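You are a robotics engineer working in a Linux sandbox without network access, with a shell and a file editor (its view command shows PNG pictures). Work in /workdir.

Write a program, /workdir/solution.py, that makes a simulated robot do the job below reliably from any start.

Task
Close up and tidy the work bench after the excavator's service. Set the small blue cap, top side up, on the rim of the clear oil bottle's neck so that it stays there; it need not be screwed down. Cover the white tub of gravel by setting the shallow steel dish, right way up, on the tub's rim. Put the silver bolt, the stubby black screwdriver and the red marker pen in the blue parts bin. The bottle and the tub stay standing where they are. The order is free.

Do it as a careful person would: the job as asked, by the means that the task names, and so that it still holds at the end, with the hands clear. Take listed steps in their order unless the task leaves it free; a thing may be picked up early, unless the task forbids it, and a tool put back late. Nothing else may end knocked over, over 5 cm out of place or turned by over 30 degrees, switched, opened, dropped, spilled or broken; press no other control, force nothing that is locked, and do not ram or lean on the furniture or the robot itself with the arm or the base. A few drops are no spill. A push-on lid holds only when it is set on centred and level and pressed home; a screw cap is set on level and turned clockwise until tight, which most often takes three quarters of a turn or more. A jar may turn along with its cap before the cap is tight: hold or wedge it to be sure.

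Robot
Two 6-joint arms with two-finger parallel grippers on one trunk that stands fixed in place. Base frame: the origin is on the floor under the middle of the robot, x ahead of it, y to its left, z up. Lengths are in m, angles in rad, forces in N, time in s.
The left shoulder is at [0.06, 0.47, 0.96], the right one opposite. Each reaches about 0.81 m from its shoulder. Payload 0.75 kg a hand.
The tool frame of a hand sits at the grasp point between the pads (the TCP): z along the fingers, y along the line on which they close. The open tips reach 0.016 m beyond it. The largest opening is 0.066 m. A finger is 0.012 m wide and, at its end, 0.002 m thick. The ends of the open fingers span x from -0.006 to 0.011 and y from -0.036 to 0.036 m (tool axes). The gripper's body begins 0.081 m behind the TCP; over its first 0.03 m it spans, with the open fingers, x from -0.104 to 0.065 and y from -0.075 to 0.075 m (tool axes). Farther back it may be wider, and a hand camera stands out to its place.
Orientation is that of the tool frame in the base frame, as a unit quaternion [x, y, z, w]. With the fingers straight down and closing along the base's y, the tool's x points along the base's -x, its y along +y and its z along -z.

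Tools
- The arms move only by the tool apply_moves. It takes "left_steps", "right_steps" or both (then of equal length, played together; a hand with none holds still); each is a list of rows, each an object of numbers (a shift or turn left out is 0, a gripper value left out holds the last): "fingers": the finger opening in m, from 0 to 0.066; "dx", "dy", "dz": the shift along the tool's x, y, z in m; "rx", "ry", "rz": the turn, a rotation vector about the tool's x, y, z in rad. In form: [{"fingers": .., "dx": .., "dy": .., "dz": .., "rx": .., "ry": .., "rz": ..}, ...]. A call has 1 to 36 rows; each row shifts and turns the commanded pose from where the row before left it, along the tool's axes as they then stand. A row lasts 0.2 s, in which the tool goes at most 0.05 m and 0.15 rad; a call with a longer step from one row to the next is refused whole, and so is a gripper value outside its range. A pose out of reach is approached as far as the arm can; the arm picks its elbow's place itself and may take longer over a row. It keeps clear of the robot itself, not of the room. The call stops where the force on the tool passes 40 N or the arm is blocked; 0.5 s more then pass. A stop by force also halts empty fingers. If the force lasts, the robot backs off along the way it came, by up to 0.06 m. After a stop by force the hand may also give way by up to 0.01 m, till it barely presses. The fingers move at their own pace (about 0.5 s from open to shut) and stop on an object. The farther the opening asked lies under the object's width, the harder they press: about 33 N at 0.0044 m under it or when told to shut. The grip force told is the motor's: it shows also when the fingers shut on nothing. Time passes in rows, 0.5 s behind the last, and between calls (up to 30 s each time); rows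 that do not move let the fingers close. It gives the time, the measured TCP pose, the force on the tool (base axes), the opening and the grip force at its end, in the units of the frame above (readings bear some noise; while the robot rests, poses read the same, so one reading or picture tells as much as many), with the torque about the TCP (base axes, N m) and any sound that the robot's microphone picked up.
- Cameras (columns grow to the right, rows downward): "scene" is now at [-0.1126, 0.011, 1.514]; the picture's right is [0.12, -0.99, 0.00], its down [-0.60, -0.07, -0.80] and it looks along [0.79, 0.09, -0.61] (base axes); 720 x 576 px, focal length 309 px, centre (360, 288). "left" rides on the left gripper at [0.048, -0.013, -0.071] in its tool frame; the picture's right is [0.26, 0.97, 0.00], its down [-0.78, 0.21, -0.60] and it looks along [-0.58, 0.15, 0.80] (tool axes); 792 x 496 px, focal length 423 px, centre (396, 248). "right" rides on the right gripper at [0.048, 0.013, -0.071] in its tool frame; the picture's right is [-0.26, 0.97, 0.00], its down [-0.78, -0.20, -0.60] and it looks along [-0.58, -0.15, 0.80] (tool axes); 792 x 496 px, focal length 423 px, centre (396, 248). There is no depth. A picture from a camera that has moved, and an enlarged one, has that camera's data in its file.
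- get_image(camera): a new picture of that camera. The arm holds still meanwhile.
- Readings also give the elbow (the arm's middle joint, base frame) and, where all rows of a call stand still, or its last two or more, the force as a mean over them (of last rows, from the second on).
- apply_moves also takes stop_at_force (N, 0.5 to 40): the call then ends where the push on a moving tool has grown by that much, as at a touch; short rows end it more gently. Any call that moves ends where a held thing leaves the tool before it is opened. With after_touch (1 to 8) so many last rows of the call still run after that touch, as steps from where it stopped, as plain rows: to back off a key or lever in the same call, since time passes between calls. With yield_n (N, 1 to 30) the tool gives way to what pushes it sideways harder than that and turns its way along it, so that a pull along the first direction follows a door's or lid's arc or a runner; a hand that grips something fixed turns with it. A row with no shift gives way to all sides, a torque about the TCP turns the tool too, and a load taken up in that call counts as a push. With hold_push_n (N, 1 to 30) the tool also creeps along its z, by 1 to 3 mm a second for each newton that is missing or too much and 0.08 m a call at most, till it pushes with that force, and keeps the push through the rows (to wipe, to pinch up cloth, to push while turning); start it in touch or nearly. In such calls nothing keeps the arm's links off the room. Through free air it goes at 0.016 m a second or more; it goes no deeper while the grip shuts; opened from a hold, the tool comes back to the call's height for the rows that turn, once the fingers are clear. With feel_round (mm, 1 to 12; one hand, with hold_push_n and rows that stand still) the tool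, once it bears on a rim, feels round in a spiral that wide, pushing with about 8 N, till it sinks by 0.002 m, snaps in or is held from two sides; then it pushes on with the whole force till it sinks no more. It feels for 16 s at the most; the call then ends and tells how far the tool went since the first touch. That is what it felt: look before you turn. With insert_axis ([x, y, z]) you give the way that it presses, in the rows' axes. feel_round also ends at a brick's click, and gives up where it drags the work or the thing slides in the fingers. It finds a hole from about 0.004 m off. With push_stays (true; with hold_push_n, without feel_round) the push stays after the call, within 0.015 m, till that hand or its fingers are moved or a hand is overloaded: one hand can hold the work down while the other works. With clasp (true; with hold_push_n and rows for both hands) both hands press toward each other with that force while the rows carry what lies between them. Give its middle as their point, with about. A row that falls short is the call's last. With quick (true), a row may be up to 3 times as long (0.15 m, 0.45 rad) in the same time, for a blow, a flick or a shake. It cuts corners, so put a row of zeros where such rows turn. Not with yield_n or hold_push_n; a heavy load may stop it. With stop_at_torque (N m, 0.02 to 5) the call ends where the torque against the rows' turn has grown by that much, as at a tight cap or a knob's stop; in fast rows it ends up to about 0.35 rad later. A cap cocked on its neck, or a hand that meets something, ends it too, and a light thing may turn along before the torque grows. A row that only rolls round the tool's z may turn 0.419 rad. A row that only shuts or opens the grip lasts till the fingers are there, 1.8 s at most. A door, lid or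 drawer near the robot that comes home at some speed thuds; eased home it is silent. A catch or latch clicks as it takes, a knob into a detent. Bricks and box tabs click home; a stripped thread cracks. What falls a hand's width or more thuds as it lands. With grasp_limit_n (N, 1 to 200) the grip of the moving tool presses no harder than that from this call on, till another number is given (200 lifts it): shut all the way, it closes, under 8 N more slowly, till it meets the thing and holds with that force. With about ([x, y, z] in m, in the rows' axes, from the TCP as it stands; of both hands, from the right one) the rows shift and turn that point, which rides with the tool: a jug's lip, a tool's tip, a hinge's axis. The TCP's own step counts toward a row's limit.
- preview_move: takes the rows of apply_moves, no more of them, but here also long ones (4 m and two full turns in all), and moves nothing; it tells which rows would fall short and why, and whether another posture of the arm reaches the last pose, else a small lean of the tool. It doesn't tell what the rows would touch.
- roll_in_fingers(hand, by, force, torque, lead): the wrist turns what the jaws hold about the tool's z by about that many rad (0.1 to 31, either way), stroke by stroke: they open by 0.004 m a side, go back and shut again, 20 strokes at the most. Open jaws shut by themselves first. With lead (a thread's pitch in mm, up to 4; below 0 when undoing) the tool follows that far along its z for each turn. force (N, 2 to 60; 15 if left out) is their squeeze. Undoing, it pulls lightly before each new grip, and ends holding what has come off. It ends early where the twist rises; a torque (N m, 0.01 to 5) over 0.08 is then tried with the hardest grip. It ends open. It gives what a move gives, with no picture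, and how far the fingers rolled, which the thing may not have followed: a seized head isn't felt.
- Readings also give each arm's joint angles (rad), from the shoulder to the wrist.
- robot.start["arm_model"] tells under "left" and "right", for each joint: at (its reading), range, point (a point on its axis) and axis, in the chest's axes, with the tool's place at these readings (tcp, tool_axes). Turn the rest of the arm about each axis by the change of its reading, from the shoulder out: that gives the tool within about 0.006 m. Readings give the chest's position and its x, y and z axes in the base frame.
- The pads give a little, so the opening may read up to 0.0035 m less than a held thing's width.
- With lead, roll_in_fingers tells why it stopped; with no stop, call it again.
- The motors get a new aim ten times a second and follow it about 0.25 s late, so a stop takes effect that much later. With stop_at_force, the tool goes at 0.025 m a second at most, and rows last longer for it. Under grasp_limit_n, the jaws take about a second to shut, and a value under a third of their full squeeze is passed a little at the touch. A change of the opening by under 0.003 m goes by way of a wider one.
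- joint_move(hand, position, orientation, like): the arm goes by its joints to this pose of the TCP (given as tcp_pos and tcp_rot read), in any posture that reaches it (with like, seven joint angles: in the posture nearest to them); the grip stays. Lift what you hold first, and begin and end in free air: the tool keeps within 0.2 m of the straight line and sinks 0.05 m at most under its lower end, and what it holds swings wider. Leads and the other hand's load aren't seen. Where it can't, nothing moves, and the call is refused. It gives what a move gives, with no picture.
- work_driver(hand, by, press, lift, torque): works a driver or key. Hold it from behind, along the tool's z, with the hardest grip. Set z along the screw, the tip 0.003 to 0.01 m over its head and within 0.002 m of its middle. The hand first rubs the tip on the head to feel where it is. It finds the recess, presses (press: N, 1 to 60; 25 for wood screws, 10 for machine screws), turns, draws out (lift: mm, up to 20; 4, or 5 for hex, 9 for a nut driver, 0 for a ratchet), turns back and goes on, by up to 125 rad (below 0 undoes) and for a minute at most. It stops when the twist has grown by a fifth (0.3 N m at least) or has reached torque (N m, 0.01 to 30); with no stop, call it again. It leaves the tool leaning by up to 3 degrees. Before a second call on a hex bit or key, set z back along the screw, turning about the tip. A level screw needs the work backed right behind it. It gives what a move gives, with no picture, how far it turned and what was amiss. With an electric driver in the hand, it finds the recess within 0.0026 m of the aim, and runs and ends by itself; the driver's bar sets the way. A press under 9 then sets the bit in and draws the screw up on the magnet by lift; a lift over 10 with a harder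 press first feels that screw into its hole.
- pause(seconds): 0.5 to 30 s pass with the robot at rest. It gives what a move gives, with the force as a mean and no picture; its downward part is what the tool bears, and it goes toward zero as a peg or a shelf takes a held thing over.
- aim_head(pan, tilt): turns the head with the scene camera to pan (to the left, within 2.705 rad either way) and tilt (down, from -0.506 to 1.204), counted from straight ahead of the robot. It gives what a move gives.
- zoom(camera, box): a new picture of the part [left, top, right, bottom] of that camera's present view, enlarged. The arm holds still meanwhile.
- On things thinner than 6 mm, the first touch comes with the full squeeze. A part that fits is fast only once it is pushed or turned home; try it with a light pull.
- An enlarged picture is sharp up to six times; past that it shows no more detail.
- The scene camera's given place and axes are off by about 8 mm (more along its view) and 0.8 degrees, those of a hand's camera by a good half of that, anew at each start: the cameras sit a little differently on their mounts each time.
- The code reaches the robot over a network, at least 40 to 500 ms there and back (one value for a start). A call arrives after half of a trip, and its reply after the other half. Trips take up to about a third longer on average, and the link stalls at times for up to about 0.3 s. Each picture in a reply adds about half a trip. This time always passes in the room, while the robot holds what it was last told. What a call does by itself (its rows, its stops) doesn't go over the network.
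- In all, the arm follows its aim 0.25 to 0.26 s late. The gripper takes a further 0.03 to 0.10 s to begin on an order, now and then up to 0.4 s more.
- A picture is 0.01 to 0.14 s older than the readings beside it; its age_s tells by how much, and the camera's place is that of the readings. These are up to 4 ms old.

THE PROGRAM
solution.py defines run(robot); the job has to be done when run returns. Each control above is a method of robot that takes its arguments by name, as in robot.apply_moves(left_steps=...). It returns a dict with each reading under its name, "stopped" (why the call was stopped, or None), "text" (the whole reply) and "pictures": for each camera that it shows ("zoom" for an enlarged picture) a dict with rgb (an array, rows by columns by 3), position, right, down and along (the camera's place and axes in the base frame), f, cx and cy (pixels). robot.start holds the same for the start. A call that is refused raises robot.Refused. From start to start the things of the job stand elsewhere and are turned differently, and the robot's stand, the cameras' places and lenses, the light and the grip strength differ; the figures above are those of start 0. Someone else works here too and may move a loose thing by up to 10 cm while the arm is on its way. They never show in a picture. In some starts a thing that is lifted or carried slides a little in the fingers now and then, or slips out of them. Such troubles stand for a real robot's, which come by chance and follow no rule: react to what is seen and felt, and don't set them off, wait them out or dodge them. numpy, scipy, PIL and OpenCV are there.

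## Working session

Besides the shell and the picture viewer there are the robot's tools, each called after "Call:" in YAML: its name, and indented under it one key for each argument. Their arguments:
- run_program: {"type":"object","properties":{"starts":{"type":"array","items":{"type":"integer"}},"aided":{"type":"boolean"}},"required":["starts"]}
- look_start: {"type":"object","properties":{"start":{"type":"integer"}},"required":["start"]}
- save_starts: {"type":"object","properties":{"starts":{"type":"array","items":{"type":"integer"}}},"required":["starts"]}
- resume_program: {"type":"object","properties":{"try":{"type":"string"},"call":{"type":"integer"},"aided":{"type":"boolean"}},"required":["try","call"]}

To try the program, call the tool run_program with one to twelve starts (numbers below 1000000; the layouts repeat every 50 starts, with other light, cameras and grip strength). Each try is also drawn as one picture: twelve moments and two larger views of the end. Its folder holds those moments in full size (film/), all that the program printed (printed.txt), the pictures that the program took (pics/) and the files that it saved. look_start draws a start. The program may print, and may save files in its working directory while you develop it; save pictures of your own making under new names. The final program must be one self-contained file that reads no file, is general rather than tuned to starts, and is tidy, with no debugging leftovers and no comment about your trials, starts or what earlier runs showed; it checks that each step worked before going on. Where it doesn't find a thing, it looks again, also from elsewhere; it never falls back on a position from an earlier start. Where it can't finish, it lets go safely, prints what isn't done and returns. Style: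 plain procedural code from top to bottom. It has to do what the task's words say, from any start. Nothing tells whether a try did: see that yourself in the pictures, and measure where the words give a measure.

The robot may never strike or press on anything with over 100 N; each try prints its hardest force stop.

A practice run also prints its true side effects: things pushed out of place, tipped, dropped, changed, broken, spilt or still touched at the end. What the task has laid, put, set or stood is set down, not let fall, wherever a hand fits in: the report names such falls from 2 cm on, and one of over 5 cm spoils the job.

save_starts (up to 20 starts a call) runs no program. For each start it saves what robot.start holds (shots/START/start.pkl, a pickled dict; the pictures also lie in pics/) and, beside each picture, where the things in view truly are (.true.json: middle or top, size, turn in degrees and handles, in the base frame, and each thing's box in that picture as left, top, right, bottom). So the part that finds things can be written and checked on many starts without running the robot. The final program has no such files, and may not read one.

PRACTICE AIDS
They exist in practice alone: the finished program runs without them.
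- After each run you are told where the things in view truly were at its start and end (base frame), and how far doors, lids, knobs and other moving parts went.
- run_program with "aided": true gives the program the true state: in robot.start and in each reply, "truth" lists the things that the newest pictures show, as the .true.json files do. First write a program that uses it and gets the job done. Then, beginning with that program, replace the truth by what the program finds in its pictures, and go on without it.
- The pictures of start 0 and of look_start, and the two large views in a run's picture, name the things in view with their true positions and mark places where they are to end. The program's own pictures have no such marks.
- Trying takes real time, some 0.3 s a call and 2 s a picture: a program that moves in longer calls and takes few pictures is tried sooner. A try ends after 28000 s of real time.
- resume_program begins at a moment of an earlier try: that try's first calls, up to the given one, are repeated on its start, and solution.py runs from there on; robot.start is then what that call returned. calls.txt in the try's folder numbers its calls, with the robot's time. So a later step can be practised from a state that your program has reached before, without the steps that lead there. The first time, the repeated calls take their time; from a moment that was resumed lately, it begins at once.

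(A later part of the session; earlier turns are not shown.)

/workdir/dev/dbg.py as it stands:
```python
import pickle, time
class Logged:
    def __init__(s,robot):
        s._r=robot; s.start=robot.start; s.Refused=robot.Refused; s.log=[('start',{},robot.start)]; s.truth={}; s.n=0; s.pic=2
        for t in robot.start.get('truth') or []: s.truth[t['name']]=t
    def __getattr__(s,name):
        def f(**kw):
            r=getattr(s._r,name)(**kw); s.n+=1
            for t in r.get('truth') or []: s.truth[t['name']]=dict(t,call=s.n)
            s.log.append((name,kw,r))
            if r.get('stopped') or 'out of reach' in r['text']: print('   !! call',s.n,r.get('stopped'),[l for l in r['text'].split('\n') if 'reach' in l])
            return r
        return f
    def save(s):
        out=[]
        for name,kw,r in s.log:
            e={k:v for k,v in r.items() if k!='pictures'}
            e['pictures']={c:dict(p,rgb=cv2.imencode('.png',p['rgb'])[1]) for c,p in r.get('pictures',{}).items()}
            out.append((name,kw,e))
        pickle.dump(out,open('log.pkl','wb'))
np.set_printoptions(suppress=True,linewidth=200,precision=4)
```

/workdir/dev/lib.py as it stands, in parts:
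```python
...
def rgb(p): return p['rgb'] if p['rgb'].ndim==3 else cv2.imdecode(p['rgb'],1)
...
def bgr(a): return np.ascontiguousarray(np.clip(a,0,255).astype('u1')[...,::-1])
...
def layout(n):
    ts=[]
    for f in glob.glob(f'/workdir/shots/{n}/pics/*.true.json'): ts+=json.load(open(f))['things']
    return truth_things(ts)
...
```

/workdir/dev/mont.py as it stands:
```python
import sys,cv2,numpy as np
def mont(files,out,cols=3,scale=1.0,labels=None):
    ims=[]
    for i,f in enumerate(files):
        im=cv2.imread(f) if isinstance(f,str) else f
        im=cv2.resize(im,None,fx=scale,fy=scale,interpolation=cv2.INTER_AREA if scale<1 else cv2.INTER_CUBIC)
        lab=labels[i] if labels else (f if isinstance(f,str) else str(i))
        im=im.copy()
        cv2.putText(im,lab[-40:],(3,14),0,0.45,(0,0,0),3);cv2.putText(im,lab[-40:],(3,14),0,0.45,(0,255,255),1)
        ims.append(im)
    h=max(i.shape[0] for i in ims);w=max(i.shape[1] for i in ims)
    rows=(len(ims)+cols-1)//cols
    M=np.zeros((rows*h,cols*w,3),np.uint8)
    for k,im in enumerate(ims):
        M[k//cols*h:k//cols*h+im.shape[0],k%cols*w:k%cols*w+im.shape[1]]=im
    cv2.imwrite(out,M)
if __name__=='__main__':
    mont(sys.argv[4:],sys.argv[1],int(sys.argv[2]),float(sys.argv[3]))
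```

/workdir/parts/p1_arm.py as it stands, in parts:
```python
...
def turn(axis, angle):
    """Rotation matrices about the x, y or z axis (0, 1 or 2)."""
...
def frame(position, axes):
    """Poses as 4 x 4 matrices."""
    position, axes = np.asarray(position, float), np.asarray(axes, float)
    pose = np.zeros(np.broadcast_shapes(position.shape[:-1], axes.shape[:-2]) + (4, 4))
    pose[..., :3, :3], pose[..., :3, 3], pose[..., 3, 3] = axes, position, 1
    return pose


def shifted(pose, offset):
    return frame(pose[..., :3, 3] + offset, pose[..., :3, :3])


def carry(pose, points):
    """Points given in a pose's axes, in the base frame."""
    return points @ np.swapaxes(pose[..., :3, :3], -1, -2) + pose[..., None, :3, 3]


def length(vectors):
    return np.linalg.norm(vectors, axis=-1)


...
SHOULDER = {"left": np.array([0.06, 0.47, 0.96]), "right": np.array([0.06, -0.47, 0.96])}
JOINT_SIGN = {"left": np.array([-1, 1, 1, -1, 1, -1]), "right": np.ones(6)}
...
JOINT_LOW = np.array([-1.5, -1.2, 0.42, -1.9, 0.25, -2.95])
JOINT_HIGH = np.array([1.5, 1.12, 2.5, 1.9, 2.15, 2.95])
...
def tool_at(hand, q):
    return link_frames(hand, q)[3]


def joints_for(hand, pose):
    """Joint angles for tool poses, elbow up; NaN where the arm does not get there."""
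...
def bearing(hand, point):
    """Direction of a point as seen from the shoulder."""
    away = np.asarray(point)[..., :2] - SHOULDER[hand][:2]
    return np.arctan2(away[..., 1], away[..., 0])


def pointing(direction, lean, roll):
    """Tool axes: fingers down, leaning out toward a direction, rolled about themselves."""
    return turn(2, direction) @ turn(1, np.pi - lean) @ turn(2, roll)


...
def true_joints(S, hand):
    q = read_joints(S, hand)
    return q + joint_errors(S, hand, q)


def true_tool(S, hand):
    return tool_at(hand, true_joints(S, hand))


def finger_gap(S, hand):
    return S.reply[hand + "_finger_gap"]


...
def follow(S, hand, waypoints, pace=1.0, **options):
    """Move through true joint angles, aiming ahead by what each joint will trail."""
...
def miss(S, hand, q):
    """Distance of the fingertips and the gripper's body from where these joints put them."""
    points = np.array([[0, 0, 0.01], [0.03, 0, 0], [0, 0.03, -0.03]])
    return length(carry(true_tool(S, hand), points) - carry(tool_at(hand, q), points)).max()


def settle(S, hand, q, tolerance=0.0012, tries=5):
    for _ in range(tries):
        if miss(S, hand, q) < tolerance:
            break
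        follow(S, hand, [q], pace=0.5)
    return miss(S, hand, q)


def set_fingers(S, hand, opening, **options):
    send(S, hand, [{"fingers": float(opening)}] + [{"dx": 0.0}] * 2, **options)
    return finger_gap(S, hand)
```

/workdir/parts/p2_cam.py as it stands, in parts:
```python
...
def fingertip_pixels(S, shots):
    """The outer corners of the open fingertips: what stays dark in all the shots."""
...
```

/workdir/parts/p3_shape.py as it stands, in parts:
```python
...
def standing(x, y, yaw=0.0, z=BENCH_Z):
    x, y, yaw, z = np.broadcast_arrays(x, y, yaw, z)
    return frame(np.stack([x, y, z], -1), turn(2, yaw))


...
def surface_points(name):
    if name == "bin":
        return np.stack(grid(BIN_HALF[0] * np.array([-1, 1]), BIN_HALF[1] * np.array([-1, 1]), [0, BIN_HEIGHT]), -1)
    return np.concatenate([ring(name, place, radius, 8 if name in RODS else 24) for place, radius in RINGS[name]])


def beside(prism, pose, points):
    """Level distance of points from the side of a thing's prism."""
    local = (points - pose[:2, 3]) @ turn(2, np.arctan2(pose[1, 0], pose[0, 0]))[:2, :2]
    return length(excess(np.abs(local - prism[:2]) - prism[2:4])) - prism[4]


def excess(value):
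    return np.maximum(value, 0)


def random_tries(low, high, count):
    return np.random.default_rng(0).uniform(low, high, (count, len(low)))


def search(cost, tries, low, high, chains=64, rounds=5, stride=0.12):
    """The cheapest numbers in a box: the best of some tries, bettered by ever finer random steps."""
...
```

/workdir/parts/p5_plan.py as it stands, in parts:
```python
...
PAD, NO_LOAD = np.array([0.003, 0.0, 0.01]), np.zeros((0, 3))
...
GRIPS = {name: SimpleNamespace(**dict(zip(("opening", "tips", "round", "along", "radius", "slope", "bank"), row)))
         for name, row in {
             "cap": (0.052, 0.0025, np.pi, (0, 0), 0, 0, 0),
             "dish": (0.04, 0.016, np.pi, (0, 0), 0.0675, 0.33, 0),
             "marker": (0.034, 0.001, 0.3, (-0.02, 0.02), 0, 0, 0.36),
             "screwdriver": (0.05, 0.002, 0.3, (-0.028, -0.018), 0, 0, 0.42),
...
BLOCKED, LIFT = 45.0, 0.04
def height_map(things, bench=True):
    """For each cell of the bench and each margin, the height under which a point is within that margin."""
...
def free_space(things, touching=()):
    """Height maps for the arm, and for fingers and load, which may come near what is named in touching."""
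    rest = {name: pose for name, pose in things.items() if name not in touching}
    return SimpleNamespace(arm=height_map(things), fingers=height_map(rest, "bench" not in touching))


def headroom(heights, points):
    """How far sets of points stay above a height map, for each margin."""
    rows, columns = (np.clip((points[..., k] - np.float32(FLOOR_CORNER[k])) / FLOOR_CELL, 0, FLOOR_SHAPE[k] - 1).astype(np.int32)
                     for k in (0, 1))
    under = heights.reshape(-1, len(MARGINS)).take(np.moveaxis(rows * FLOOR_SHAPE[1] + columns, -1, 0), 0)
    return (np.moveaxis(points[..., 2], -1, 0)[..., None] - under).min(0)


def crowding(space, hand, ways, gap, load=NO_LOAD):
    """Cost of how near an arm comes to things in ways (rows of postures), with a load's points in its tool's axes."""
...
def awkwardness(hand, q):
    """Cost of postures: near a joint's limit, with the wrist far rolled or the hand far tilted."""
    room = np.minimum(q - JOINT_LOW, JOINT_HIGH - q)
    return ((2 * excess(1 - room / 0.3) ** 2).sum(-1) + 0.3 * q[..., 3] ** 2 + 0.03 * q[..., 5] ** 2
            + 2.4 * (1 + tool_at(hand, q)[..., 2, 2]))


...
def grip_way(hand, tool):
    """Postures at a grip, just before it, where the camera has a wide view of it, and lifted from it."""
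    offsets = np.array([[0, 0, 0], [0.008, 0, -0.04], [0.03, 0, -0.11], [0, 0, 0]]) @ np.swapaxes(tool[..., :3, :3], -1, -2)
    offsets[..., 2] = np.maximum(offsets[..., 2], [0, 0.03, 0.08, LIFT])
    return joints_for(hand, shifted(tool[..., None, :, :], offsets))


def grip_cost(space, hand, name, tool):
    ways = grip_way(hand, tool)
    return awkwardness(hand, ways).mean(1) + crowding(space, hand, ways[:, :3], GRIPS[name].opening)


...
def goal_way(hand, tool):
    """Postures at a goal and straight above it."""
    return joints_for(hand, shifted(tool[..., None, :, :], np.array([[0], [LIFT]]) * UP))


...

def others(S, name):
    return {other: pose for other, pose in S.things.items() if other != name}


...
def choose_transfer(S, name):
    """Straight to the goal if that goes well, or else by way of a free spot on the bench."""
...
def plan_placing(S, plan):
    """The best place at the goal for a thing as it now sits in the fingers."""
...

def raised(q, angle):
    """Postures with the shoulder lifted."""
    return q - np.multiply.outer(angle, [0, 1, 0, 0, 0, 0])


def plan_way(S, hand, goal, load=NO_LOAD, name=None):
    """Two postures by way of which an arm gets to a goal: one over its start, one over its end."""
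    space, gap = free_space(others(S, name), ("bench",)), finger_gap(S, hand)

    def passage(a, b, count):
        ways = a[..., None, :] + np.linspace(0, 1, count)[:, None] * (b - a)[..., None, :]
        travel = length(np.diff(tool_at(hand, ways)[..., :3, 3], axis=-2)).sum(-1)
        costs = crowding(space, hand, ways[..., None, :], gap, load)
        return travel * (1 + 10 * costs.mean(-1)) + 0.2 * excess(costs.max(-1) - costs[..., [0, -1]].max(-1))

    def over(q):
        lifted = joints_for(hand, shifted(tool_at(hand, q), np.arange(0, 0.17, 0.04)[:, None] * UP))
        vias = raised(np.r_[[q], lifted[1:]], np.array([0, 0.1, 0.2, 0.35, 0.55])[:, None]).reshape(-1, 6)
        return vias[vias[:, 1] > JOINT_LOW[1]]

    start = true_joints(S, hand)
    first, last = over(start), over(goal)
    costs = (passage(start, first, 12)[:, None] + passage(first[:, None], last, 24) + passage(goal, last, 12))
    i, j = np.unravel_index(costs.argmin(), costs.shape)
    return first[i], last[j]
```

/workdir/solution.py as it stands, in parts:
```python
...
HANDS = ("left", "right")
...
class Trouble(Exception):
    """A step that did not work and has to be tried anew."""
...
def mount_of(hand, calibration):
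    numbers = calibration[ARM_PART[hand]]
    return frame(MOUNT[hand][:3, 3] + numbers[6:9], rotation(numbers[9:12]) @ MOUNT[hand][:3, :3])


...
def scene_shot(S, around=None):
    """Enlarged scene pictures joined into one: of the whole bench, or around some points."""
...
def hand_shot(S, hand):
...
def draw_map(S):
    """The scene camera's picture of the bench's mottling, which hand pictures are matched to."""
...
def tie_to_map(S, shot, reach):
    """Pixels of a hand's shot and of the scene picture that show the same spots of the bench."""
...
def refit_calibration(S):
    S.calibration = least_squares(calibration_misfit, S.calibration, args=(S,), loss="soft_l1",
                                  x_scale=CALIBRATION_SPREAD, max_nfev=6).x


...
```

```bash
cd /workdir && python3 - <<'E'
p='parts/p5_plan.py'; s=open(p).read()
s=s.replace('''    """Postures at a grip, just before it, where the camera has a wide view of it, and lifted from it."""
    offsets = np.array([[0, 0, 0], [0.008, 0, -0.04], [0.03, 0, -0.11], [0, 0, 0]]) @ np.swapaxes(tool[..., :3, :3], -1, -2)
    offsets[..., 2] = np.maximum(offsets[..., 2], [0, 0.03, 0.08, LIFT])
''','''    """Postures at a grip, just before it and lifted from it."""
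    offsets = np.array([[0, 0, 0], [0.008, 0, -0.045], [0, 0, 0]]) @ np.swapaxes(tool[..., :3, :3], -1, -2)
    offsets[..., 2] = np.maximum(offsets[..., 2], [0, LIFT, LIFT])
''').replace("crowding(space, hand, ways[:, :3], GRIPS","crowding(space, hand, ways[:, :2], GRIPS")
s=s.replace('''def raised(q, angle):
    """Postures with the shoulder lifted."""
    return q - np.multiply.outer(angle, [0, 1, 0, 0, 0, 0])


''','')
s+='''

def plan_look(S, hand, points, like, distance, name, load=NO_LOAD, held=None):
    """A posture much like another from which the hand's camera has a clear view of a thing's points."""
    space, screens = free_space(others(S, held)), height_map(others(S, name, held), False)
    mount, gap = mount_of(hand, S.calibration), finger_gap(S, hand)

    def cost(q):
        camera = tool_at(hand, q) @ mount
        local = carry(np.linalg.inv(camera), points)
        slopes = local[..., :2] / np.maximum(local[..., 2:], 0.01)
        outside = excess(np.abs(slopes - [0, -0.2]) - [0.6, 0.27]).sum(-1).mean(-1)
        rays = points[::3, None] + np.linspace(0.05, 0.8, 12)[:, None] * (camera[:, None, None, :3, 3] - points[::3, None])
        hidden = (headroom(screens, rays)[..., 0] < 0).mean(-1)
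        return (60 * outside + 10 * hidden + (np.log(length(local.mean(1)) / distance) / 0.15) ** 2
                + 3 * crowding(space, hand, q[:, None], gap, load) + awkwardness(hand, q)
                + ((q - like) ** 2) @ [4, 2, 2, 2, 2, 2])

    low, high = np.maximum(like - 0.9, JOINT_LOW + 0.03), np.minimum(like + 0.9, JOINT_HIGH - 0.03)
    return search(cost, random_tries(low, high, 3000), low, high, 16)[0]
'''
s=s.replace('''def others(S, name):
    return {other: pose for other, pose in S.things.items() if other != name}''','''def others(S, *names):
    return {other: pose for other, pose in S.things.items() if other not in names}''')
open(p,'w').write(s)

p='parts/p1_arm.py'; s=open(p).read()
a=s.index('def settle'); b=s.index('def set_fingers')
s=s[:a]+'''def raised(q, angle):
    """Postures with the shoulder lifted."""
    return q - np.multiply.outer(angle, [0, 1, 0, 0, 0, 0])


def at_height(hand, q, height):
    """Postures whose shoulder is turned till the tool stands at a height."""
    for _ in range(3):
        tool = tool_at(hand, q)[..., :3, 3]
        q = raised(q, (height - tool[..., 2]) / length(tool[..., :2] - SHOULDER[hand][:2]))
    return q


def take_aim(S, hand, target, point, tolerance=0.0008):
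    """Turn the light wrist till lowering the shoulder alone will bring a point of the tool to its place."""
    def error(q):
        return (carry(tool_at(hand, at_height(hand, q, target[2, 3])), point[None]) - carry(target, point[None]))[..., 0, :2]

    for _ in range(5):
        q = true_joints(S, hand)
        if length(error(q)) < tolerance:
            break
        slopes = (error(q + 0.001 * np.eye(6)[3:5]) - error(q)) / 0.001
        q[3:5] -= np.linalg.solve(slopes @ slopes.T + 0.03 ** 2 * np.eye(2), slopes @ error(q))
        follow(S, hand, [q], pace=0.5)
    return length(error(true_joints(S, hand)))


def hover(S, hand, q, height, point, pace=0.4):
    """Come to rest a little above a posture, on the way down to it."""
    target = tool_at(hand, q)
    above = at_height(hand, q, target[2, 3] + height)
    for _ in range(3):
        follow(S, hand, [above], pace)
        if miss(S, hand, above) < 0.006:
            break
    return take_aim(S, hand, target, point)


def lower(S, hand, height):
    """Lower the tool by the shoulder alone; gives how far it stays above that height."""
    follow(S, hand, [at_height(hand, true_joints(S, hand), height)], pace=0.1)
    return true_tool(S, hand)[2, 3] - height


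'''+s[b:]
open(p,'w').write(s)
E
cat > dev/build.sh <<'E'
#!/bin/bash
# usage: build.sh [dev files appended]
cd /workdir; cat parts/p*.py "$@" > solution.py; python3 -m py_compile solution.py && wc -l solution.py
E
chmod +x dev/build.sh
cat > dev/e5.py <<'E'
TN={'lid':'cap','bottle of hydraulic oil':'bottle','steel parts dish':'dish','tub of model gravel':'tub','marker pen':'marker','parts bin':'bin','stubby screwdriver':'screwdriver','bolt':'bolt'}
def truth(S,name):
    return S.robot.truth[[k for k,v in TN.items() if v==name][0]]
def use_truth(S,skip=()):
    for k,n in TN.items():
        t=S.robot.truth.get(k)
        if t and n not in skip:
            T=standing(*t['centre'][:2],np.radians(t['yaw']-(90 if n=='bin' else 0)),t['foot_top_z'][0])
            if n in S.things and length(T[:2,3]-S.things[n][:2,3])>0.005: print('   MOVED',n,S.things[n][:3,3],T[:3,3],'call',S.robot.n)
            S.things[n]=T
def bare_room(S,p):
    d=np.minimum(p[:,0]-S.edge,0.72-p[:,0])
    for n,T in S.things.items():
        if n==S.busy: continue
        for pr in (PRISMS[n] if n!='bin' else [(0,0,*BIN_HALF,0,0)]): d=np.minimum(d,beside(pr,T,p[:,:2]))
    return d
def travel(S,hand,goal,load=NO_LOAD,name=None):
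    first,last=plan_way(S,hand,goal,load,name)
    for q,pace in ((first,0.5),(last,1.0),(goal,0.5)):
        if miss(S,hand,q)>0.006 and follow(S,hand,[q],pace): raise Trouble('stopped')
def snap(S,hand,tag,tie=True):
    shot=hand_shot(S,hand); S.robot.log[-1][1]['tag']=tag
    if tie:
        t=tie_to_map(S,shot,15)
        if t: S.ties.append(t); refit_calibration(S)
        print('   snap',S.robot.n,tag,t and len(t.pixels))
    return shot
def park(S,h):
    travel(S,h,joints_for(h,frame([0.3,SHOULDER[h][1],1.19],pointing(0,0,0))))
def calibrate(S):
    for h in HANDS: follow(S,h,[joints_for(h,frame([0.3,SHOULDER[h][1],1.19],pointing(0,0,0)))])
    S.reply=S.robot.aim_head(pan=0.0,tilt=0.77)
    S.scene=scene_shot(S); draw_map(S); use_truth(S)
    S.edge=np.clip(min(T[0,3] for T in S.things.values())-0.04,0.26,0.41)
    shots=[]
    for h in HANDS:
        sg=1 if h=='left' else -1; mine=[]
        for p,lean,roll in (([0.33,0.42,1.17],0,0),([0.5,0.40,1.17],0.3,1.5),([0.5,0.1,1.17],0.6,-1.0),([0.42,0.2,1.17],0.2,2.6),([0.42,0.25,1.17],0.2,-1.4)):
            p=np.array(p)*[1,sg,1]
            follow(S,h,[joints_for(h,frame(p,pointing(bearing(h,p),lean,roll*sg)))])
            shot=hand_shot(S,h); mine.append(shot)
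            tie=tie_to_map(S,shot,60)
            if tie: S.ties.append(tie); refit_calibration(S)
        S.fingertips.append(fingertip_pixels(S,mine)); shots+=mine
        park(S,h)
    draw_map(S); S.ties=[t for t in (tie_to_map(S,s,6) for s in shots) if t]; refit_calibration(S)
    print('ties',len(S.ties)); draw_map(S)
def pick(S,plan):
    hand,name=plan.hand,plan.name; grip=GRIPS[name]
    set_fingers(S,hand,grip.opening)
    way=grip_way(hand,S.things[name]@plan.grip)
    travel(S,hand,plan_look(S,hand,carry(S.things[name],surface_points(name)),way[1],0.26 if name=='dish' else 0.2,name))
    before=S.things[name]; snap(S,hand,'wide '+name); use_truth(S)
    if length(before[:2,3]-S.things[name][:2,3])>0.01: raise Trouble('moved')
    travel(S,hand,way[1]); snap(S,hand,'near '+name); use_truth(S)
    if length(before[:2,3]-S.things[name][:2,3])>0.01: raise Trouble('moved')
    way=grip_way(hand,S.things[name]@plan.grip); tool=tool_at(hand,way[0])
    print('   aim',hover(S,hand,way[0],0.01,PAD)); snap(S,hand,'hover '+name,False)
    print('   low',lower(S,hand,tool[2,3]), (true_tool(S,hand)-tool)[:3,3]); snap(S,hand,'at '+name,False); print(truth(S,name))
    gap=set_fingers(S,hand,0); print('   gap',gap,S.reply[hand+'_gripper_force']); snap(S,hand,'shut '+name,False); print(truth(S,name))
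    follow(S,hand,[way[2]],0.4); snap(S,hand,'lifted '+name,False); print(truth(S,name),finger_gap(S,hand))
    if truth(S,name)['centre'][2]<0.9+0.02+AXIS_HEIGHT.get(name,0.008): raise Trouble('missed')
def tour(S,plan,count):
    hand,name=plan.hand,plan.name; load=carry(np.linalg.inv(plan.hold),surface_points(name))
    rng=np.random.default_rng(1); space=free_space(others(S,name)); done=0
    while done<count:
        p=rng.uniform([0.3,-0.6,0.95],[0.68,0.1,1.2])
        q=joints_for(hand,frame(p,pointing(bearing(hand,p)+rng.normal()*0.6,rng.uniform(-0.1,0.8),0)@turn(2,rng.uniform(-3,3))))
        if np.isnan(q).any() or crowding(space,hand,q[None],0.034,load)>0: continue
        travel(S,hand,q,load,name); hand_shot(S,hand); S.robot.log[-1][1]['tag']='tour'; done+=1
def held_error(S,plan):
    t=truth(S,plan.name); mid=[[0,0,AXIS_HEIGHT.get(plan.name) or RINGS[plan.name][-1][0]/2]]
    return np.array(t['centre'])-carry(true_tool(S,plan.hand)@np.linalg.inv(plan.hold),np.array(mid))[0]
def place(S,plan):
    hand,name,goal=plan.hand,plan.name,plan.goal; load=carry(np.linalg.inv(plan.hold),surface_points(name))
    way=goal_way(hand,plan.target@plan.hold)
    if goal!='bench':
        pts=surface_points(goal); pts=pts[pts[:,2]>pts[:,2].max()-0.03]
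        travel(S,hand,plan_look(S,hand,carry(S.things[goal],pts),way[1],0.3 if goal=='bin' else 0.22,goal,load,name),load,name)
        snap(S,hand,'wide '+goal); use_truth(S,[name])
    print('   placing',plan_placing(S,plan),plan.numbers[5:11])
    way=goal_way(hand,plan.target@plan.hold)
    travel(S,hand,way[1],load,name); snap(S,hand,'over '+goal,False)
    err=held_error(S,plan); print('   held error',err,truth(S,name))
    tool=shifted(plan.target@plan.hold,-err*(1 if name not in RODS else 0)+(OFFSET.get(name,np.zeros(3))))
    q=joints_for(hand,tool); point=np.linalg.inv(plan.hold)[:3,3]
    print('   aim',hover(S,hand,q,0.012,point)); snap(S,hand,'hover '+goal,False); print(truth(S,name),truth(S,goal) if goal!='bench' else '')
    for dz in ((0,) if goal=='bin' else (0.003,-0.003,-0.009,-0.015)):
        left=lower(S,hand,tool[2,3]+dz); snap(S,hand,'down '+goal,False); print('   low',dz,left,S.reply[hand+'_ft_force'],truth(S,name))
        if left>0.005: break
    set_fingers(S,hand,GRIPS[name].opening); snap(S,hand,'open '+goal,False); print(truth(S,name))
    back=grip_way(hand,true_tool(S,hand))
    follow(S,hand,[back[2] if goal=='bin' or np.isnan(back[1]).any() else back[1]],0.3); snap(S,hand,'left '+goal,False); print(truth(S,name))
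OFFSET={}
ORDER=['cap','marker','screwdriver','bolt','dish']; TOUR=36
def run(robot):
    robot=Logged(robot)
    S=SimpleNamespace(robot=robot,reply=robot.start,calibration=np.zeros(42),lag={h:np.zeros(6) for h in HANDS},ties=[],fingertips=[],things={},detours=dict.fromkeys(GOALS,0))
    try:
        calibrate(S)
        for name in ORDER:
            S.busy=name
            for attempt in range(3):
                plan=choose_transfer(S,name); print('PLAN',name,plan.hand,plan.goal,plan.cost,plan.numbers)
                if not plan.cost<BLOCKED: break
                try:
                    pick(S,plan)
                    if name=='cap' and TOUR: tour(S,plan,TOUR)
                    place(S,plan); use_truth(S)
                    if plan.goal=='bin': del S.things[name]; TN.pop([k for k,v in TN.items() if v==name][0])
                    park(S,plan.hand)
                    if plan.goal!='bench': break
                    S.detours[name]+=1
                except Trouble as e:
                    print('TROUBLE',e,S.reply['text'][:300]); set_fingers(S,plan.hand,GRIPS[name].opening); use_truth(S); park(S,plan.hand); scene_shot(S); use_truth(S)
        scene_shot(S)
    finally:
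        pickle.dump(S.calibration,open('cal.pkl','wb')); robot.save()
E
dev/build.sh dev/dbg.py dev/e5.py
cat > /tmp/v1.py <<'E'
exec(open('/workdir/dev/plan_all.py').read().split('for n in (range')[0])
S=SimpleNamespace(things=layout(3),detours=dict.fromkeys(GOALS,0),calibration=np.zeros(42),edge=0.3)
h0=joints_for('left',frame([0.3,0.47,1.19],pointing(0,0,0)))
S.reply={h+'_joint angles':np.insert(h0*JOINT_SIGN[h],2,0) for h in HANDS}; S.reply.update({h+'_finger_gap':0.04 for h in HANDS})
for name in GOALS:
    p=choose_transfer(S,name); hand=p.hand; way=grip_way(hand,S.things[name]@p.grip); t=time.time()
    q=plan_look(S,hand,carry(S.things[name],surface_points(name)),way[1],0.2,name); print(name,hand,p.cost,q-way[1],tool_at(hand,q)[:3,3],time.time()-t); t=time.time()
    print([tool_at(hand,v)[:3,3] for v in plan_way(S,hand,q)],time.time()-t); t=time.time()
    load=carry(np.linalg.inv(p.hold),surface_points(name)); print(plan_placing(S,p),time.time()-t)
    g=goal_way(hand,p.target@p.hold)
    print([tool_at(hand,v)[:3,3] for v in (*plan_way(S,hand,g[1],load,name),g[1])])
E
python3 /tmp/v1.py
```

```text
1018 solution.py
marker left 3.3325308194789933 [ 0.1218 -0.0742 -0.0428  0.0003  0.0379 -0.1564] [0.4359 0.499  1.0008] 0.34818077087402344
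[array([0.3 , 0.47, 1.19]), array([0.4359, 0.499 , 1.0008])] 0.12621116638183594
3.1211489072236245 0.3532724380493164
[array([0.3 , 0.47, 1.19]), array([0.3318, 0.2569, 1.1773]), array([0.3846, 0.2228, 0.9655])]
screwdriver left 0.5898129977711896 [ 0.112  -0.0988 -0.0214  0.0474  0.0665 -0.0645] [0.4018 0.0819 1.0205] 0.3138997554779053
[array([0.3 , 0.47, 1.19]), array([0.3961, 0.0883, 1.0718])] 0.10093474388122559
0.5447155799379192 0.3356659412384033
[array([0.3 , 0.47, 1.19]), array([0.3854, 0.2246, 1.0867]), array([0.394 , 0.2183, 0.9654])]
bolt left 1.0753052555277702 [ 0.0421 -0.0995 -0.0419 -0.1932  0.1003  0.04  ] [ 0.2647 -0.0172  1.014 ] 0.2826194763183594
[array([0.3 , 0.47, 1.19]), array([ 0.2647, -0.0172,  1.014 ])] 0.11529684066772461
0.769586119285039 0.35987162590026855
[array([0.3 , 0.47, 1.19]), array([0.4023, 0.2409, 1.1185]), array([0.4275, 0.2258, 0.9679])]
dish right 0.6161753947409097 [-0.0139  0.0389 -0.184  -0.1307  0.2388  0.0716] [ 0.4581 -0.0016  1.0005] 0.6833324432373047
[array([ 0.3 , -0.47,  1.19]), array([ 0.4581, -0.0016,  1.0405])] 0.09203863143920898
0.28607564902920374 0.09602546691894531
[array([ 0.3 , -0.47,  1.19]), array([ 0.404 , -0.1128,  1.1604]), array([ 0.4239, -0.0904,  1.058 ])]
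cap right 0.1893081155108107 [ 0.0019 -0.1591  0.0646  0.0248  0.2012 -0.0088] [ 0.3604 -0.4096  0.9848] 0.299008846282959
[array([ 0.3 , -0.47,  1.19]), array([ 0.3564, -0.4104,  1.0153])] 0.1302943229675293
0.09797826959194741 0.10375428199768066
[array([ 0.3 , -0.47,  1.19]), array([ 0.5321, -0.2999,  1.1482]), array([ 0.5321, -0.2999,  1.1482])]
```

```bash
cd /workdir && sed -i 's/space, gap = free_space(others(S, name), ("bench",)), finger_gap(S, hand)/space, gap = free_space(others(S, name)), finger_gap(S, hand)/' parts/p5_plan.py && dev/build.sh dev/dbg.py dev/e5.py
```

```text
1018 solution.py
```

Call:
run_program:
  starts: [3]
  aided: true

```text
start 3: the program ran to its end; ended at 597 s after 315 calls; force stops 0; side effects: none; picture: runs/007_start3/film.png
truly, at the start (base frame, m): lid middle [0.44, -0.4, 0.908], turned -90.0 degrees; bottle of hydraulic oil middle [0.532, -0.3, 0.994], turned 35.0 degrees; steel parts dish middle [0.52, 0.06, 0.921], turned -90.0 degrees; tub of model gravel middle [0.493, -0.106, 0.943], turned -25.0 degrees; marker pen middle [0.428, 0.427, 0.909], turned -103.0 degrees; parts bin middle [0.388, 0.248, 0.962], turned 94.0 degrees; stubby screwdriver middle [0.365, 0.046, 0.916], turned 59.0 degrees; bolt middle [0.304, -0.029, 0.909], turned 178.0 degrees; kitchen scale tare button middle [0.534, 0.455, 0.919], slid to -0.0 (shut 0.0, open 0.002); kitchen scale middle [0.62, 0.51, 0.909], turned -90.0 degrees; left bench drawer middle [0.418, 0.315, 0.789], slid to 0.0 (shut 0.0, open 0.34); right bench drawer middle [0.418, -0.27, 0.789], slid to 0.0 (shut 0.0, open 0.34)
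truly, at the end (base frame, m): lid middle [0.533, -0.297, 1.091], turned -77.0 degrees; bottle of hydraulic oil middle [0.532, -0.3, 0.994], turned 35.0 degrees; steel parts dish middle [0.494, -0.107, 0.996], turned -102.0 degrees; tub of model gravel middle [0.493, -0.106, 0.943], turned -25.0 degrees; marker pen middle [0.363, 0.254, 0.912], turned -86.0 degrees; parts bin middle [0.343, 0.255, 0.962], turned 93.0 degrees; stubby screwdriver middle [0.322, 0.258, 0.92], turned 63.0 degrees; bolt middle [0.337, 0.226, 0.91], turned 80.0 degrees; kitchen scale tare button middle [0.534, 0.455, 0.919], slid to -0.0 (shut 0.0, open 0.002); kitchen scale middle [0.62, 0.51, 0.909], turned -90.0 degrees
truly, parts that move: kitchen scale tare button slides from 0 (shut) to 2 (open) mm: -0 at the start, -0 to -0 on the way, -0 at the end; left bench drawer slides from 0 (shut) to 340 (open) mm: 0 at the start, 0 to 0 on the way, 0 at the end; right bench drawer slides from 0 (shut) to 340 (open) mm: 0 at the start, 0 to 0 on the way, 0 at the end; charger start key slides from 0 (shut) to 2 (open) mm: -0 at the start, -0 to -0 on the way, -0 at the end; oil flow dial turns from -120 (shut) to 120 (open) degrees: 0 at the start, 0 to 0 on the way, 0 at the end; transmitter power switch slides from -12 (shut) to 0 (open) mm: -0 at the start, -0 to -0 on the way, -0 at the end; right stick turns from 0 (shut) to 25 (open) degrees: 0 at the start, 0 to 0 on the way, 0 at the end; left stick turns from 0 (shut) to 25 (open) degrees: 0 at the start, 0 to 0 on the way, 0 at the end
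aim 0.00032542355688408575
   low -0.009369350723114067 [-0.0016 -0.001  -0.0094]
{'name': 'steel parts dish', 'centre': [0.52, 0.06, 0.921], 'size': [0.15, 0.146, 0.042], 'yaw': -90.0, 'tilt': 0, 'foot_top_z': [0.9, 0.942], 'call': 276}
   gap 0.0034 24.0
{'name': 'steel parts dish', 'centre': [0.517, 0.063, 0.924], 'size': [0.15, 0.146, 0.042], 'yaw': -85.0, 'tilt': 4, 'foot_top_z': [0.897, 0.951], 'call': 278}
{'name': 'steel parts dish', 'centre': [0.51, 0.069, 0.967], 'size': [0.15, 0.146, 0.042], 'yaw': -83.0, 'tilt': 2, 'foot_top_z': [0.943, 0.991], 'call': 280} 0.0034
   snap 284 wide tub None
   placing 0.2845374319853524 [ 0.      0.     -1.4604  0.      0.      0.    ]
   held error [-0.0026  0.009   0.0005] {'name': 'steel parts dish', 'centre': [0.493, -0.097, 1.045], 'size': [0.15, 0.146, 0.042], 'yaw': -102.0, 'tilt': 1, 'foot_top_z': [1.022, 1.068], 'call': 286}
   aim 0.00045183775768988974
{'name': 'steel parts dish', 'centre': [0.491, -0.108, 1.022], 'size': [0.15, 0.146, 0.042], 'yaw': -101.0, 'tilt': 2, 'foot_top_z': [0.998, 1.046], 'call': 293} {'name': 'tub of model gravel', 'centre': [0.493, -0.106, 0.943], 'size': [0.116, 0.113, 0.085], 'yaw': -25.0, 'tilt': 0, 'foot_top_z': [0.9, 0.985], 'call': 293}
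   low 0.003 -0.0036686975539088618 [-7.0, -7.8, -4.2] {'name': 'steel parts dish', 'centre': [0.493, -0.107, 1.006], 'size': [0.15, 0.146, 0.042], 'yaw': -101.0, 'tilt': 1, 'foot_top_z': [0.984, 1.029], 'call': 295}
   low -0.003 -0.0010931608939614978 [-1.8, -2.7, 1.8] {'name': 'steel parts dish', 'centre': [0.493, -0.107, 1.003], 'size': [0.15, 0.146, 0.042], 'yaw': -101.0, 'tilt': 1, 'foot_top_z': [0.98, 1.025], 'call': 297}
   low -0.009 -0.0028392056679920064 [-6.2, -4.4, -0.6] {'name': 'steel parts dish', 'centre': [0.494, -0.107, 0.996], 'size': [0.15, 0.146, 0.042], 'yaw': -101.0, 'tilt': 0, 'foot_top_z': [0.975, 1.017], 'call': 299}
   low -0.015 0.0029950535987672833 [-6.1, -7.2, 0.3] {'name': 'steel parts dish', 'centre': [0.494, -0.107, 0.995], 'size': [0.15, 0.146, 0.042], 'yaw': -101.0, 'tilt': 0, 'foot_top_z': [0.974, 1.017], 'call': 301}
{'name': 'steel parts dish', 'centre': [0.494, -0.107, 0.996], 'size': [0.15, 0.146, 0.042], 'yaw': -102.0, 'tilt': 0, 'foot_top_z': [0.975, 1.017], 'call': 303}
{'name': 'steel parts dish', 'centre': [0.494, -0.107, 0.996], 'size': [0.15, 0.146, 0.042], 'yaw': -102.0, 'tilt': 0, 'foot_top_z': [0.975, 1.017], 'call': 305}
   MOVED dish [0.52 0.06 0.9 ] [ 0.494 -0.107  0.975] call 305
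```

```bash
cd /workdir && cut -c1-260 runs/007_start3/printed.txt | sed "s/'size': [^]]*\], //; s/'name': //; s/'centre': //"
```

```text
ties 10
PLAN cap right bottle 0.1893081155108107 [ 0.5494 -0.597  -0.2766 -0.3749  0.      0.      0.     -1.9777  0.      0.      0.      0.    ]
   snap 36 wide cap 40
   snap 38 near cap 40
   aim 0.0004922437437273399
   low -0.00037449320099136596 [-0.0002 -0.0003 -0.0004]
{'lid', [0.44, -0.4, 0.908], 'yaw': -90.0, 'tilt': 0, 'foot_top_z': [0.9, 0.916], 'call': 43}
   gap 0.0323 24.2
{'lid', [0.439, -0.395, 0.908], 'yaw': -90.0, 'tilt': 0, 'foot_top_z': [0.9, 0.916], 'call': 45}
{'lid', [0.438, -0.397, 0.948], 'yaw': -90.0, 'tilt': 1, 'foot_top_z': [0.939, 0.956], 'call': 47} 0.0323
   snap 136 wide bottle 33
   placing 0.09797826959194741 [ 0.      0.     -1.9912  0.      0.      0.    ]
   held error [-0.0012  0.0056  0.0011] {'lid', [0.531, -0.293, 1.134], 'yaw': -80.0, 'tilt': 0, 'foot_top_z': [1.126, 1.143], 'call': 138}
   aim 0.0006211757218548459
{'lid', [0.53, -0.301, 1.105], 'yaw': -80.0, 'tilt': 1, 'foot_top_z': [1.097, 1.113], 'call': 142} {'name': 'bottle of hydraulic oil', 'centre': [0.532, -0.3, 0.994], 'size': [0.068, 0.068, 0.188], 'yaw': 35.0, 
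   low 0.003 -0.002259541782806629 [-13.4, -4.6, -6.4] {'lid', [0.532, -0.299, 1.096], 'yaw': -80.0, 'tilt': 0, 'foot_top_z': [1.088, 1.104], 'call': 144}
   low -0.003 0.0031224311713207165 [-17.4, -6.6, -3.4] {'lid', [0.533, -0.299, 1.096], 'yaw': -80.0, 'tilt': 0, 'foot_top_z': [1.088, 1.104], 'call': 146}
   low -0.009 0.008839001873204522 [-18.6, -7.3, 0.2] {'lid', [0.534, -0.299, 1.096], 'yaw': -80.0, 'tilt': 2, 'foot_top_z': [1.087, 1.104], 'call': 148}
{'lid', [0.533, -0.297, 1.091], 'yaw': -77.0, 'tilt': 20, 'foot_top_z': [1.075, 1.106], 'call': 150}
{'lid', [0.533, -0.297, 1.091], 'yaw': -77.0, 'tilt': 20, 'foot_top_z': [1.075, 1.106], 'call': 152}
   MOVED cap [ 0.44 -0.4   0.9 ] [ 0.533 -0.297  1.075] call 152
PLAN marker left bin 3.3325308194789933 [-0.6563 -0.6373 -0.2183  0.4547 -0.0102  0.0042 -0.0344 -1.6572 -0.0791  0.0003  0.0023  0.    ]
   snap 158 wide marker 13
   snap 160 near marker None
   aim 0.0007460386651904473
   low -0.0014103803196405806 [-0.0004 -0.0006 -0.0014]
{'marker pen', [0.419, 0.429, 0.908], 'yaw': -104.0, 'tilt': 54, 'foot_top_z': [0.894, 0.922], 'call': 166}
   gap 0.0156 24.1
{'marker pen', [0.417, 0.429, 0.908], 'yaw': -102.0, 'tilt': 47, 'foot_top_z': [0.895, 0.922], 'call': 168}
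{'marker pen', [0.417, 0.429, 0.948], 'yaw': -102.0, 'tilt': 47, 'foot_top_z': [0.934, 0.962], 'call': 170} 0.0156
   snap 173 wide bin 40
   placing 3.1211489072236245 [-0.0048 -0.0343 -1.5914  0.03    0.0002  0.002 ]
   held error [-0.0072  0.0081  0.0131] {'marker pen', [0.378, 0.218, 0.971], 'yaw': -89.0, 'tilt': 65, 'foot_top_z': [0.907, 1.034], 'call': 176}
   aim 0.0022224495370092717
{'marker pen', [0.377, 0.224, 0.96], 'yaw': -94.0, 'tilt': 65, 'foot_top_z': [0.899, 1.021], 'call': 185} {'name': 'parts bin', 'centre': [0.389, 0.25, 0.962], 'size': [0.15, 0.235, 0.125], 'yaw': 94.0, 'tilt': 0
   low 0 -0.0001558056454111778 [-5.9, 2.0, 16.1] {'marker pen', [0.377, 0.225, 0.96], 'yaw': -93.0, 'tilt': 66, 'foot_top_z': [0.899, 1.021], 'call': 187}
{'marker pen', [0.387, 0.252, 0.912], 'yaw': -91.0, 'tilt': 36, 'foot_top_z': [0.899, 0.926], 'call': 189}
{'marker pen', [0.385, 0.253, 0.912], 'yaw': -91.0, 'tilt': 36, 'foot_top_z': [0.899, 0.926], 'call': 191}
   MOVED marker [0.428 0.427 0.9  ] [0.385 0.253 0.899] call 191
   MOVED bin [0.388 0.248 0.9  ] [0.385 0.252 0.9  ] call 191
PLAN screwdriver left bin 0.586653895705051 [-0.5426  0.4058 -0.044   0.1723 -0.0263 -0.0067 -0.0003  1.6096 -0.0027  0.0034  0.002   0.    ]
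   snap 197 wide screwdriver 35
   snap 200 near screwdriver 17
   aim 0.00037713544489656145
   low -0.0031790230046483403 [ 0.0001 -0.0015 -0.0032]
{'stubby screwdriver', [0.365, 0.046, 0.916], 'yaw': 59.0, 'tilt': 0, 'foot_top_z': [0.9, 0.933], 'handles': [[0.352, 0.024, 0.916]], 'call': 208}
   gap 0.0334 23.8
{'stubby screwdriver', [0.363, 0.048, 0.917], 'yaw': 55.0, 'tilt': 2, 'foot_top_z': [0.899, 0.934], 'handles': [[0.348, 0.026, 0.916]], 'call': 210}
{'stubby screwdriver', [0.362, 0.049, 0.959], 'yaw': 55.0, 'tilt': 2, 'foot_top_z': [0.941, 0.977], 'handles': [[0.347, 0.027, 0.959]], 'call': 212} 0.0334
   snap 215 wide bin 40
   placing 0.5441565223392533 [-0.0137 -0.0001  1.613  -0.0063  0.0035  0.002 ]
   held error [-0.0045  0.0056  0.0016] {'stubby screwdriver', [0.368, 0.252, 0.965], 'yaw': 93.0, 'tilt': 3, 'foot_top_z': [0.947, 0.983], 'handles': [[0.369, 0.226, 0.965]], 'call': 218}
   aim 0.00019172219246781202
{'stubby screwdriver', [0.368, 0.255, 0.937], 'yaw': 93.0, 'tilt': 4, 'foot_top_z': [0.918, 0.956], 'handles': [[0.369, 0.229, 0.937]], 'call': 221} {'name': 'parts bin', 'centre': [0.385, 0.252, 0.962], 'size':
   low 0 0.011308226759778606 [-2.8, 0.8, 21.5] {'stubby screwdriver', [0.366, 0.255, 0.937], 'yaw': 93.0, 'tilt': 4, 'foot_top_z': [0.917, 0.956], 'handles': [[0.367, 0.229, 0.937]], 'call': 223}
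{'stubby screwdriver', [0.36, 0.254, 0.922], 'yaw': 91.0, 'tilt': 34, 'foot_top_z': [0.896, 0.947], 'handles': [[0.361, 0.228, 0.922]], 'call': 225}
{'stubby screwdriver', [0.357, 0.254, 0.921], 'yaw': 91.0, 'tilt': 42, 'foot_top_z': [0.894, 0.948], 'handles': [[0.358, 0.229, 0.922]], 'call': 227}
   MOVED screwdriver [0.365 0.046 0.9  ] [0.357 0.254 0.894] call 227
PLAN bolt left bin 0.654580236339943 [-0.5037  0.0337 -0.0801 -0.2404 -0.0013 -0.0077 -0.0228  1.668  -0.0027  0.0769  0.002   0.    ]
   snap 232 wide bolt 40
   snap 234 near bolt 40
   aim 0.0004505029954561957
   low -0.001943063807701595 [ 0.0001 -0.0005 -0.0019]
{'bolt', [0.304, -0.029, 0.909], 'yaw': 178.0, 'tilt': 0, 'foot_top_z': [0.9, 0.917], 'call': 239}
   gap 0.0084 24.0
{'bolt', [0.305, -0.024, 0.909], 'yaw': 178.0, 'tilt': 5, 'foot_top_z': [0.899, 0.919], 'call': 241}
{'bolt', [0.305, -0.025, 0.954], 'yaw': 178.0, 'tilt': 5, 'foot_top_z': [0.944, 0.964], 'call': 243} 0.0084
   snap 246 wide bin 38
   placing 0.6070388583626869 [-0.0103 -0.0233  1.6849 -0.004   0.0769  0.002 ]
   held error [-0.0052  0.0004  0.0047] {'bolt', [0.366, 0.231, 0.96], 'yaw': 100.0, 'tilt': 7, 'foot_top_z': [0.947, 0.972], 'call': 249}
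   aim 0.00042960521477619743
{'bolt', [0.371, 0.229, 0.93], 'yaw': 100.0, 'tilt': 7, 'foot_top_z': [0.918, 0.943], 'call': 254} {'name': 'parts bin', 'centre': [0.356, 0.252, 0.962], 'size': [0.15, 0.235, 0.125], 'yaw': 93.0, 'tilt': 0, 'foo
   low 0 0.011954110672991236 [-11.1, 12.6, 29.9] {'bolt', [0.374, 0.228, 0.93], 'yaw': 100.0, 'tilt': 7, 'foot_top_z': [0.917, 0.943], 'call': 256}
{'bolt', [0.359, 0.231, 0.925], 'yaw': 111.0, 'tilt': 47, 'foot_top_z': [0.905, 0.945], 'call': 258}
{'bolt', [0.337, 0.226, 0.91], 'yaw': 80.0, 'tilt': 120, 'foot_top_z': [0.893, 0.926], 'call': 260}
   MOVED bin [0.384 0.252 0.9  ] [0.343 0.255 0.9  ] call 260
   MOVED bolt [ 0.304 -0.029  0.9  ] [0.337 0.226 0.893] call 260
PLAN dish right tub 0.616121950222928 [-0.9693 -0.7578 -0.3565  0.462   0.      0.      0.     -1.4499  0.      0.      0.      0.    ]
   snap 266 wide dish 14
   snap 269 near dish None
   aim 0.00032542355688408575
   low -0.009369350723114067 [-0.0016 -0.001  -0.0094]
{'steel parts dish', [0.52, 0.06, 0.921], 'yaw': -90.0, 'tilt': 0, 'foot_top_z': [0.9, 0.942], 'call': 276}
   gap 0.0034 24.0
{'steel parts dish', [0.517, 0.063, 0.924], 'yaw': -85.0, 'tilt': 4, 'foot_top_z': [0.897, 0.951], 'call': 278}
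{'steel parts dish', [0.51, 0.069, 0.967], 'yaw': -83.0, 'tilt': 2, 'foot_top_z': [0.943, 0.991], 'call': 280} 0.0034
   snap 284 wide tub None
   placing 0.2845374319853524 [ 0.      0.     -1.4604  0.      0.      0.    ]
   held error [-0.0026  0.009   0.0005] {'steel parts dish', [0.493, -0.097, 1.045], 'yaw': -102.0, 'tilt': 1, 'foot_top_z': [1.022, 1.068], 'call': 286}
   aim 0.00045183775768988974
{'steel parts dish', [0.491, -0.108, 1.022], 'yaw': -101.0, 'tilt': 2, 'foot_top_z': [0.998, 1.046], 'call': 293} {'name': 'tub of model gravel', 'centre': [0.493, -0.106, 0.943], 'size': [0.116, 0.113, 0.085], '
   low 0.003 -0.0036686975539088618 [-7.0, -7.8, -4.2] {'steel parts dish', [0.493, -0.107, 1.006], 'yaw': -101.0, 'tilt': 1, 'foot_top_z': [0.984, 1.029], 'call': 295}
   low -0.003 -0.0010931608939614978 [-1.8, -2.7, 1.8] {'steel parts dish', [0.493, -0.107, 1.003], 'yaw': -101.0, 'tilt': 1, 'foot_top_z': [0.98, 1.025], 'call': 297}
   low -0.009 -0.0028392056679920064 [-6.2, -4.4, -0.6] {'steel parts dish', [0.494, -0.107, 0.996], 'yaw': -101.0, 'tilt': 0, 'foot_top_z': [0.975, 1.017], 'call': 299}
   low -0.015 0.0029950535987672833 [-6.1, -7.2, 0.3] {'steel parts dish', [0.494, -0.107, 0.995], 'yaw': -101.0, 'tilt': 0, 'foot_top_z': [0.974, 1.017], 'call': 301}
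{'steel parts dish', [0.494, -0.107, 0.996], 'yaw': -102.0, 'tilt': 0, 'foot_top_z': [0.975, 1.017], 'call': 303}
{'steel parts dish', [0.494, -0.107, 0.996], 'yaw': -102.0, 'tilt': 0, 'foot_top_z': [0.975, 1.017], 'call': 305}
   MOVED dish [0.52 0.06 0.9 ] [ 0.494 -0.107  0.975] call 305
```

View /workdir/runs/007_start3/film.png

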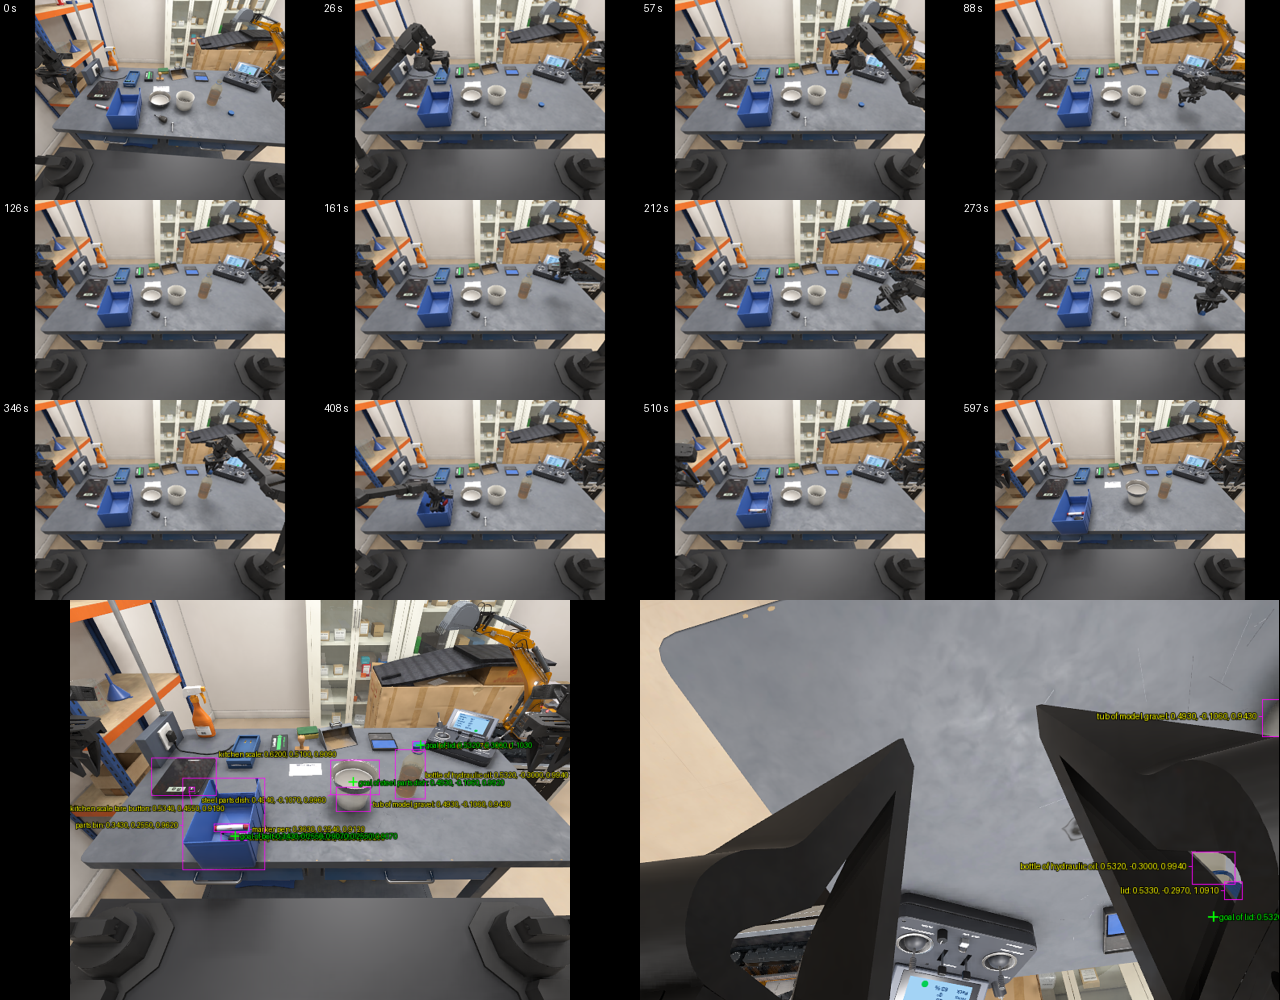

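```bash
cd /workdir && cat > dev/tags.py <<'E'
exec(open('/workdir/dev/lib.py').read())
L=load(sys.argv[1]); pat=sys.argv[2]; sc=float(sys.argv[3]) if len(sys.argv)>3 else 0.8
ks=[k for k,e in enumerate(L) if e[0]=='get_image' and re.search(pat,e[1].get('tag',''))]
mont([bgr(rgb(list(L[k][2]['pictures'].values())[0])) for k in ks],'/workdir/view/m.png',int(sys.argv[4]) if len(sys.argv)>4 else 3,sc,[f"{k} {L[k][1].get('tag')}" for k in ks])
E
python3 dev/tags.py 007 'cap|bottle' 0.8
```

```text
(no output)
```

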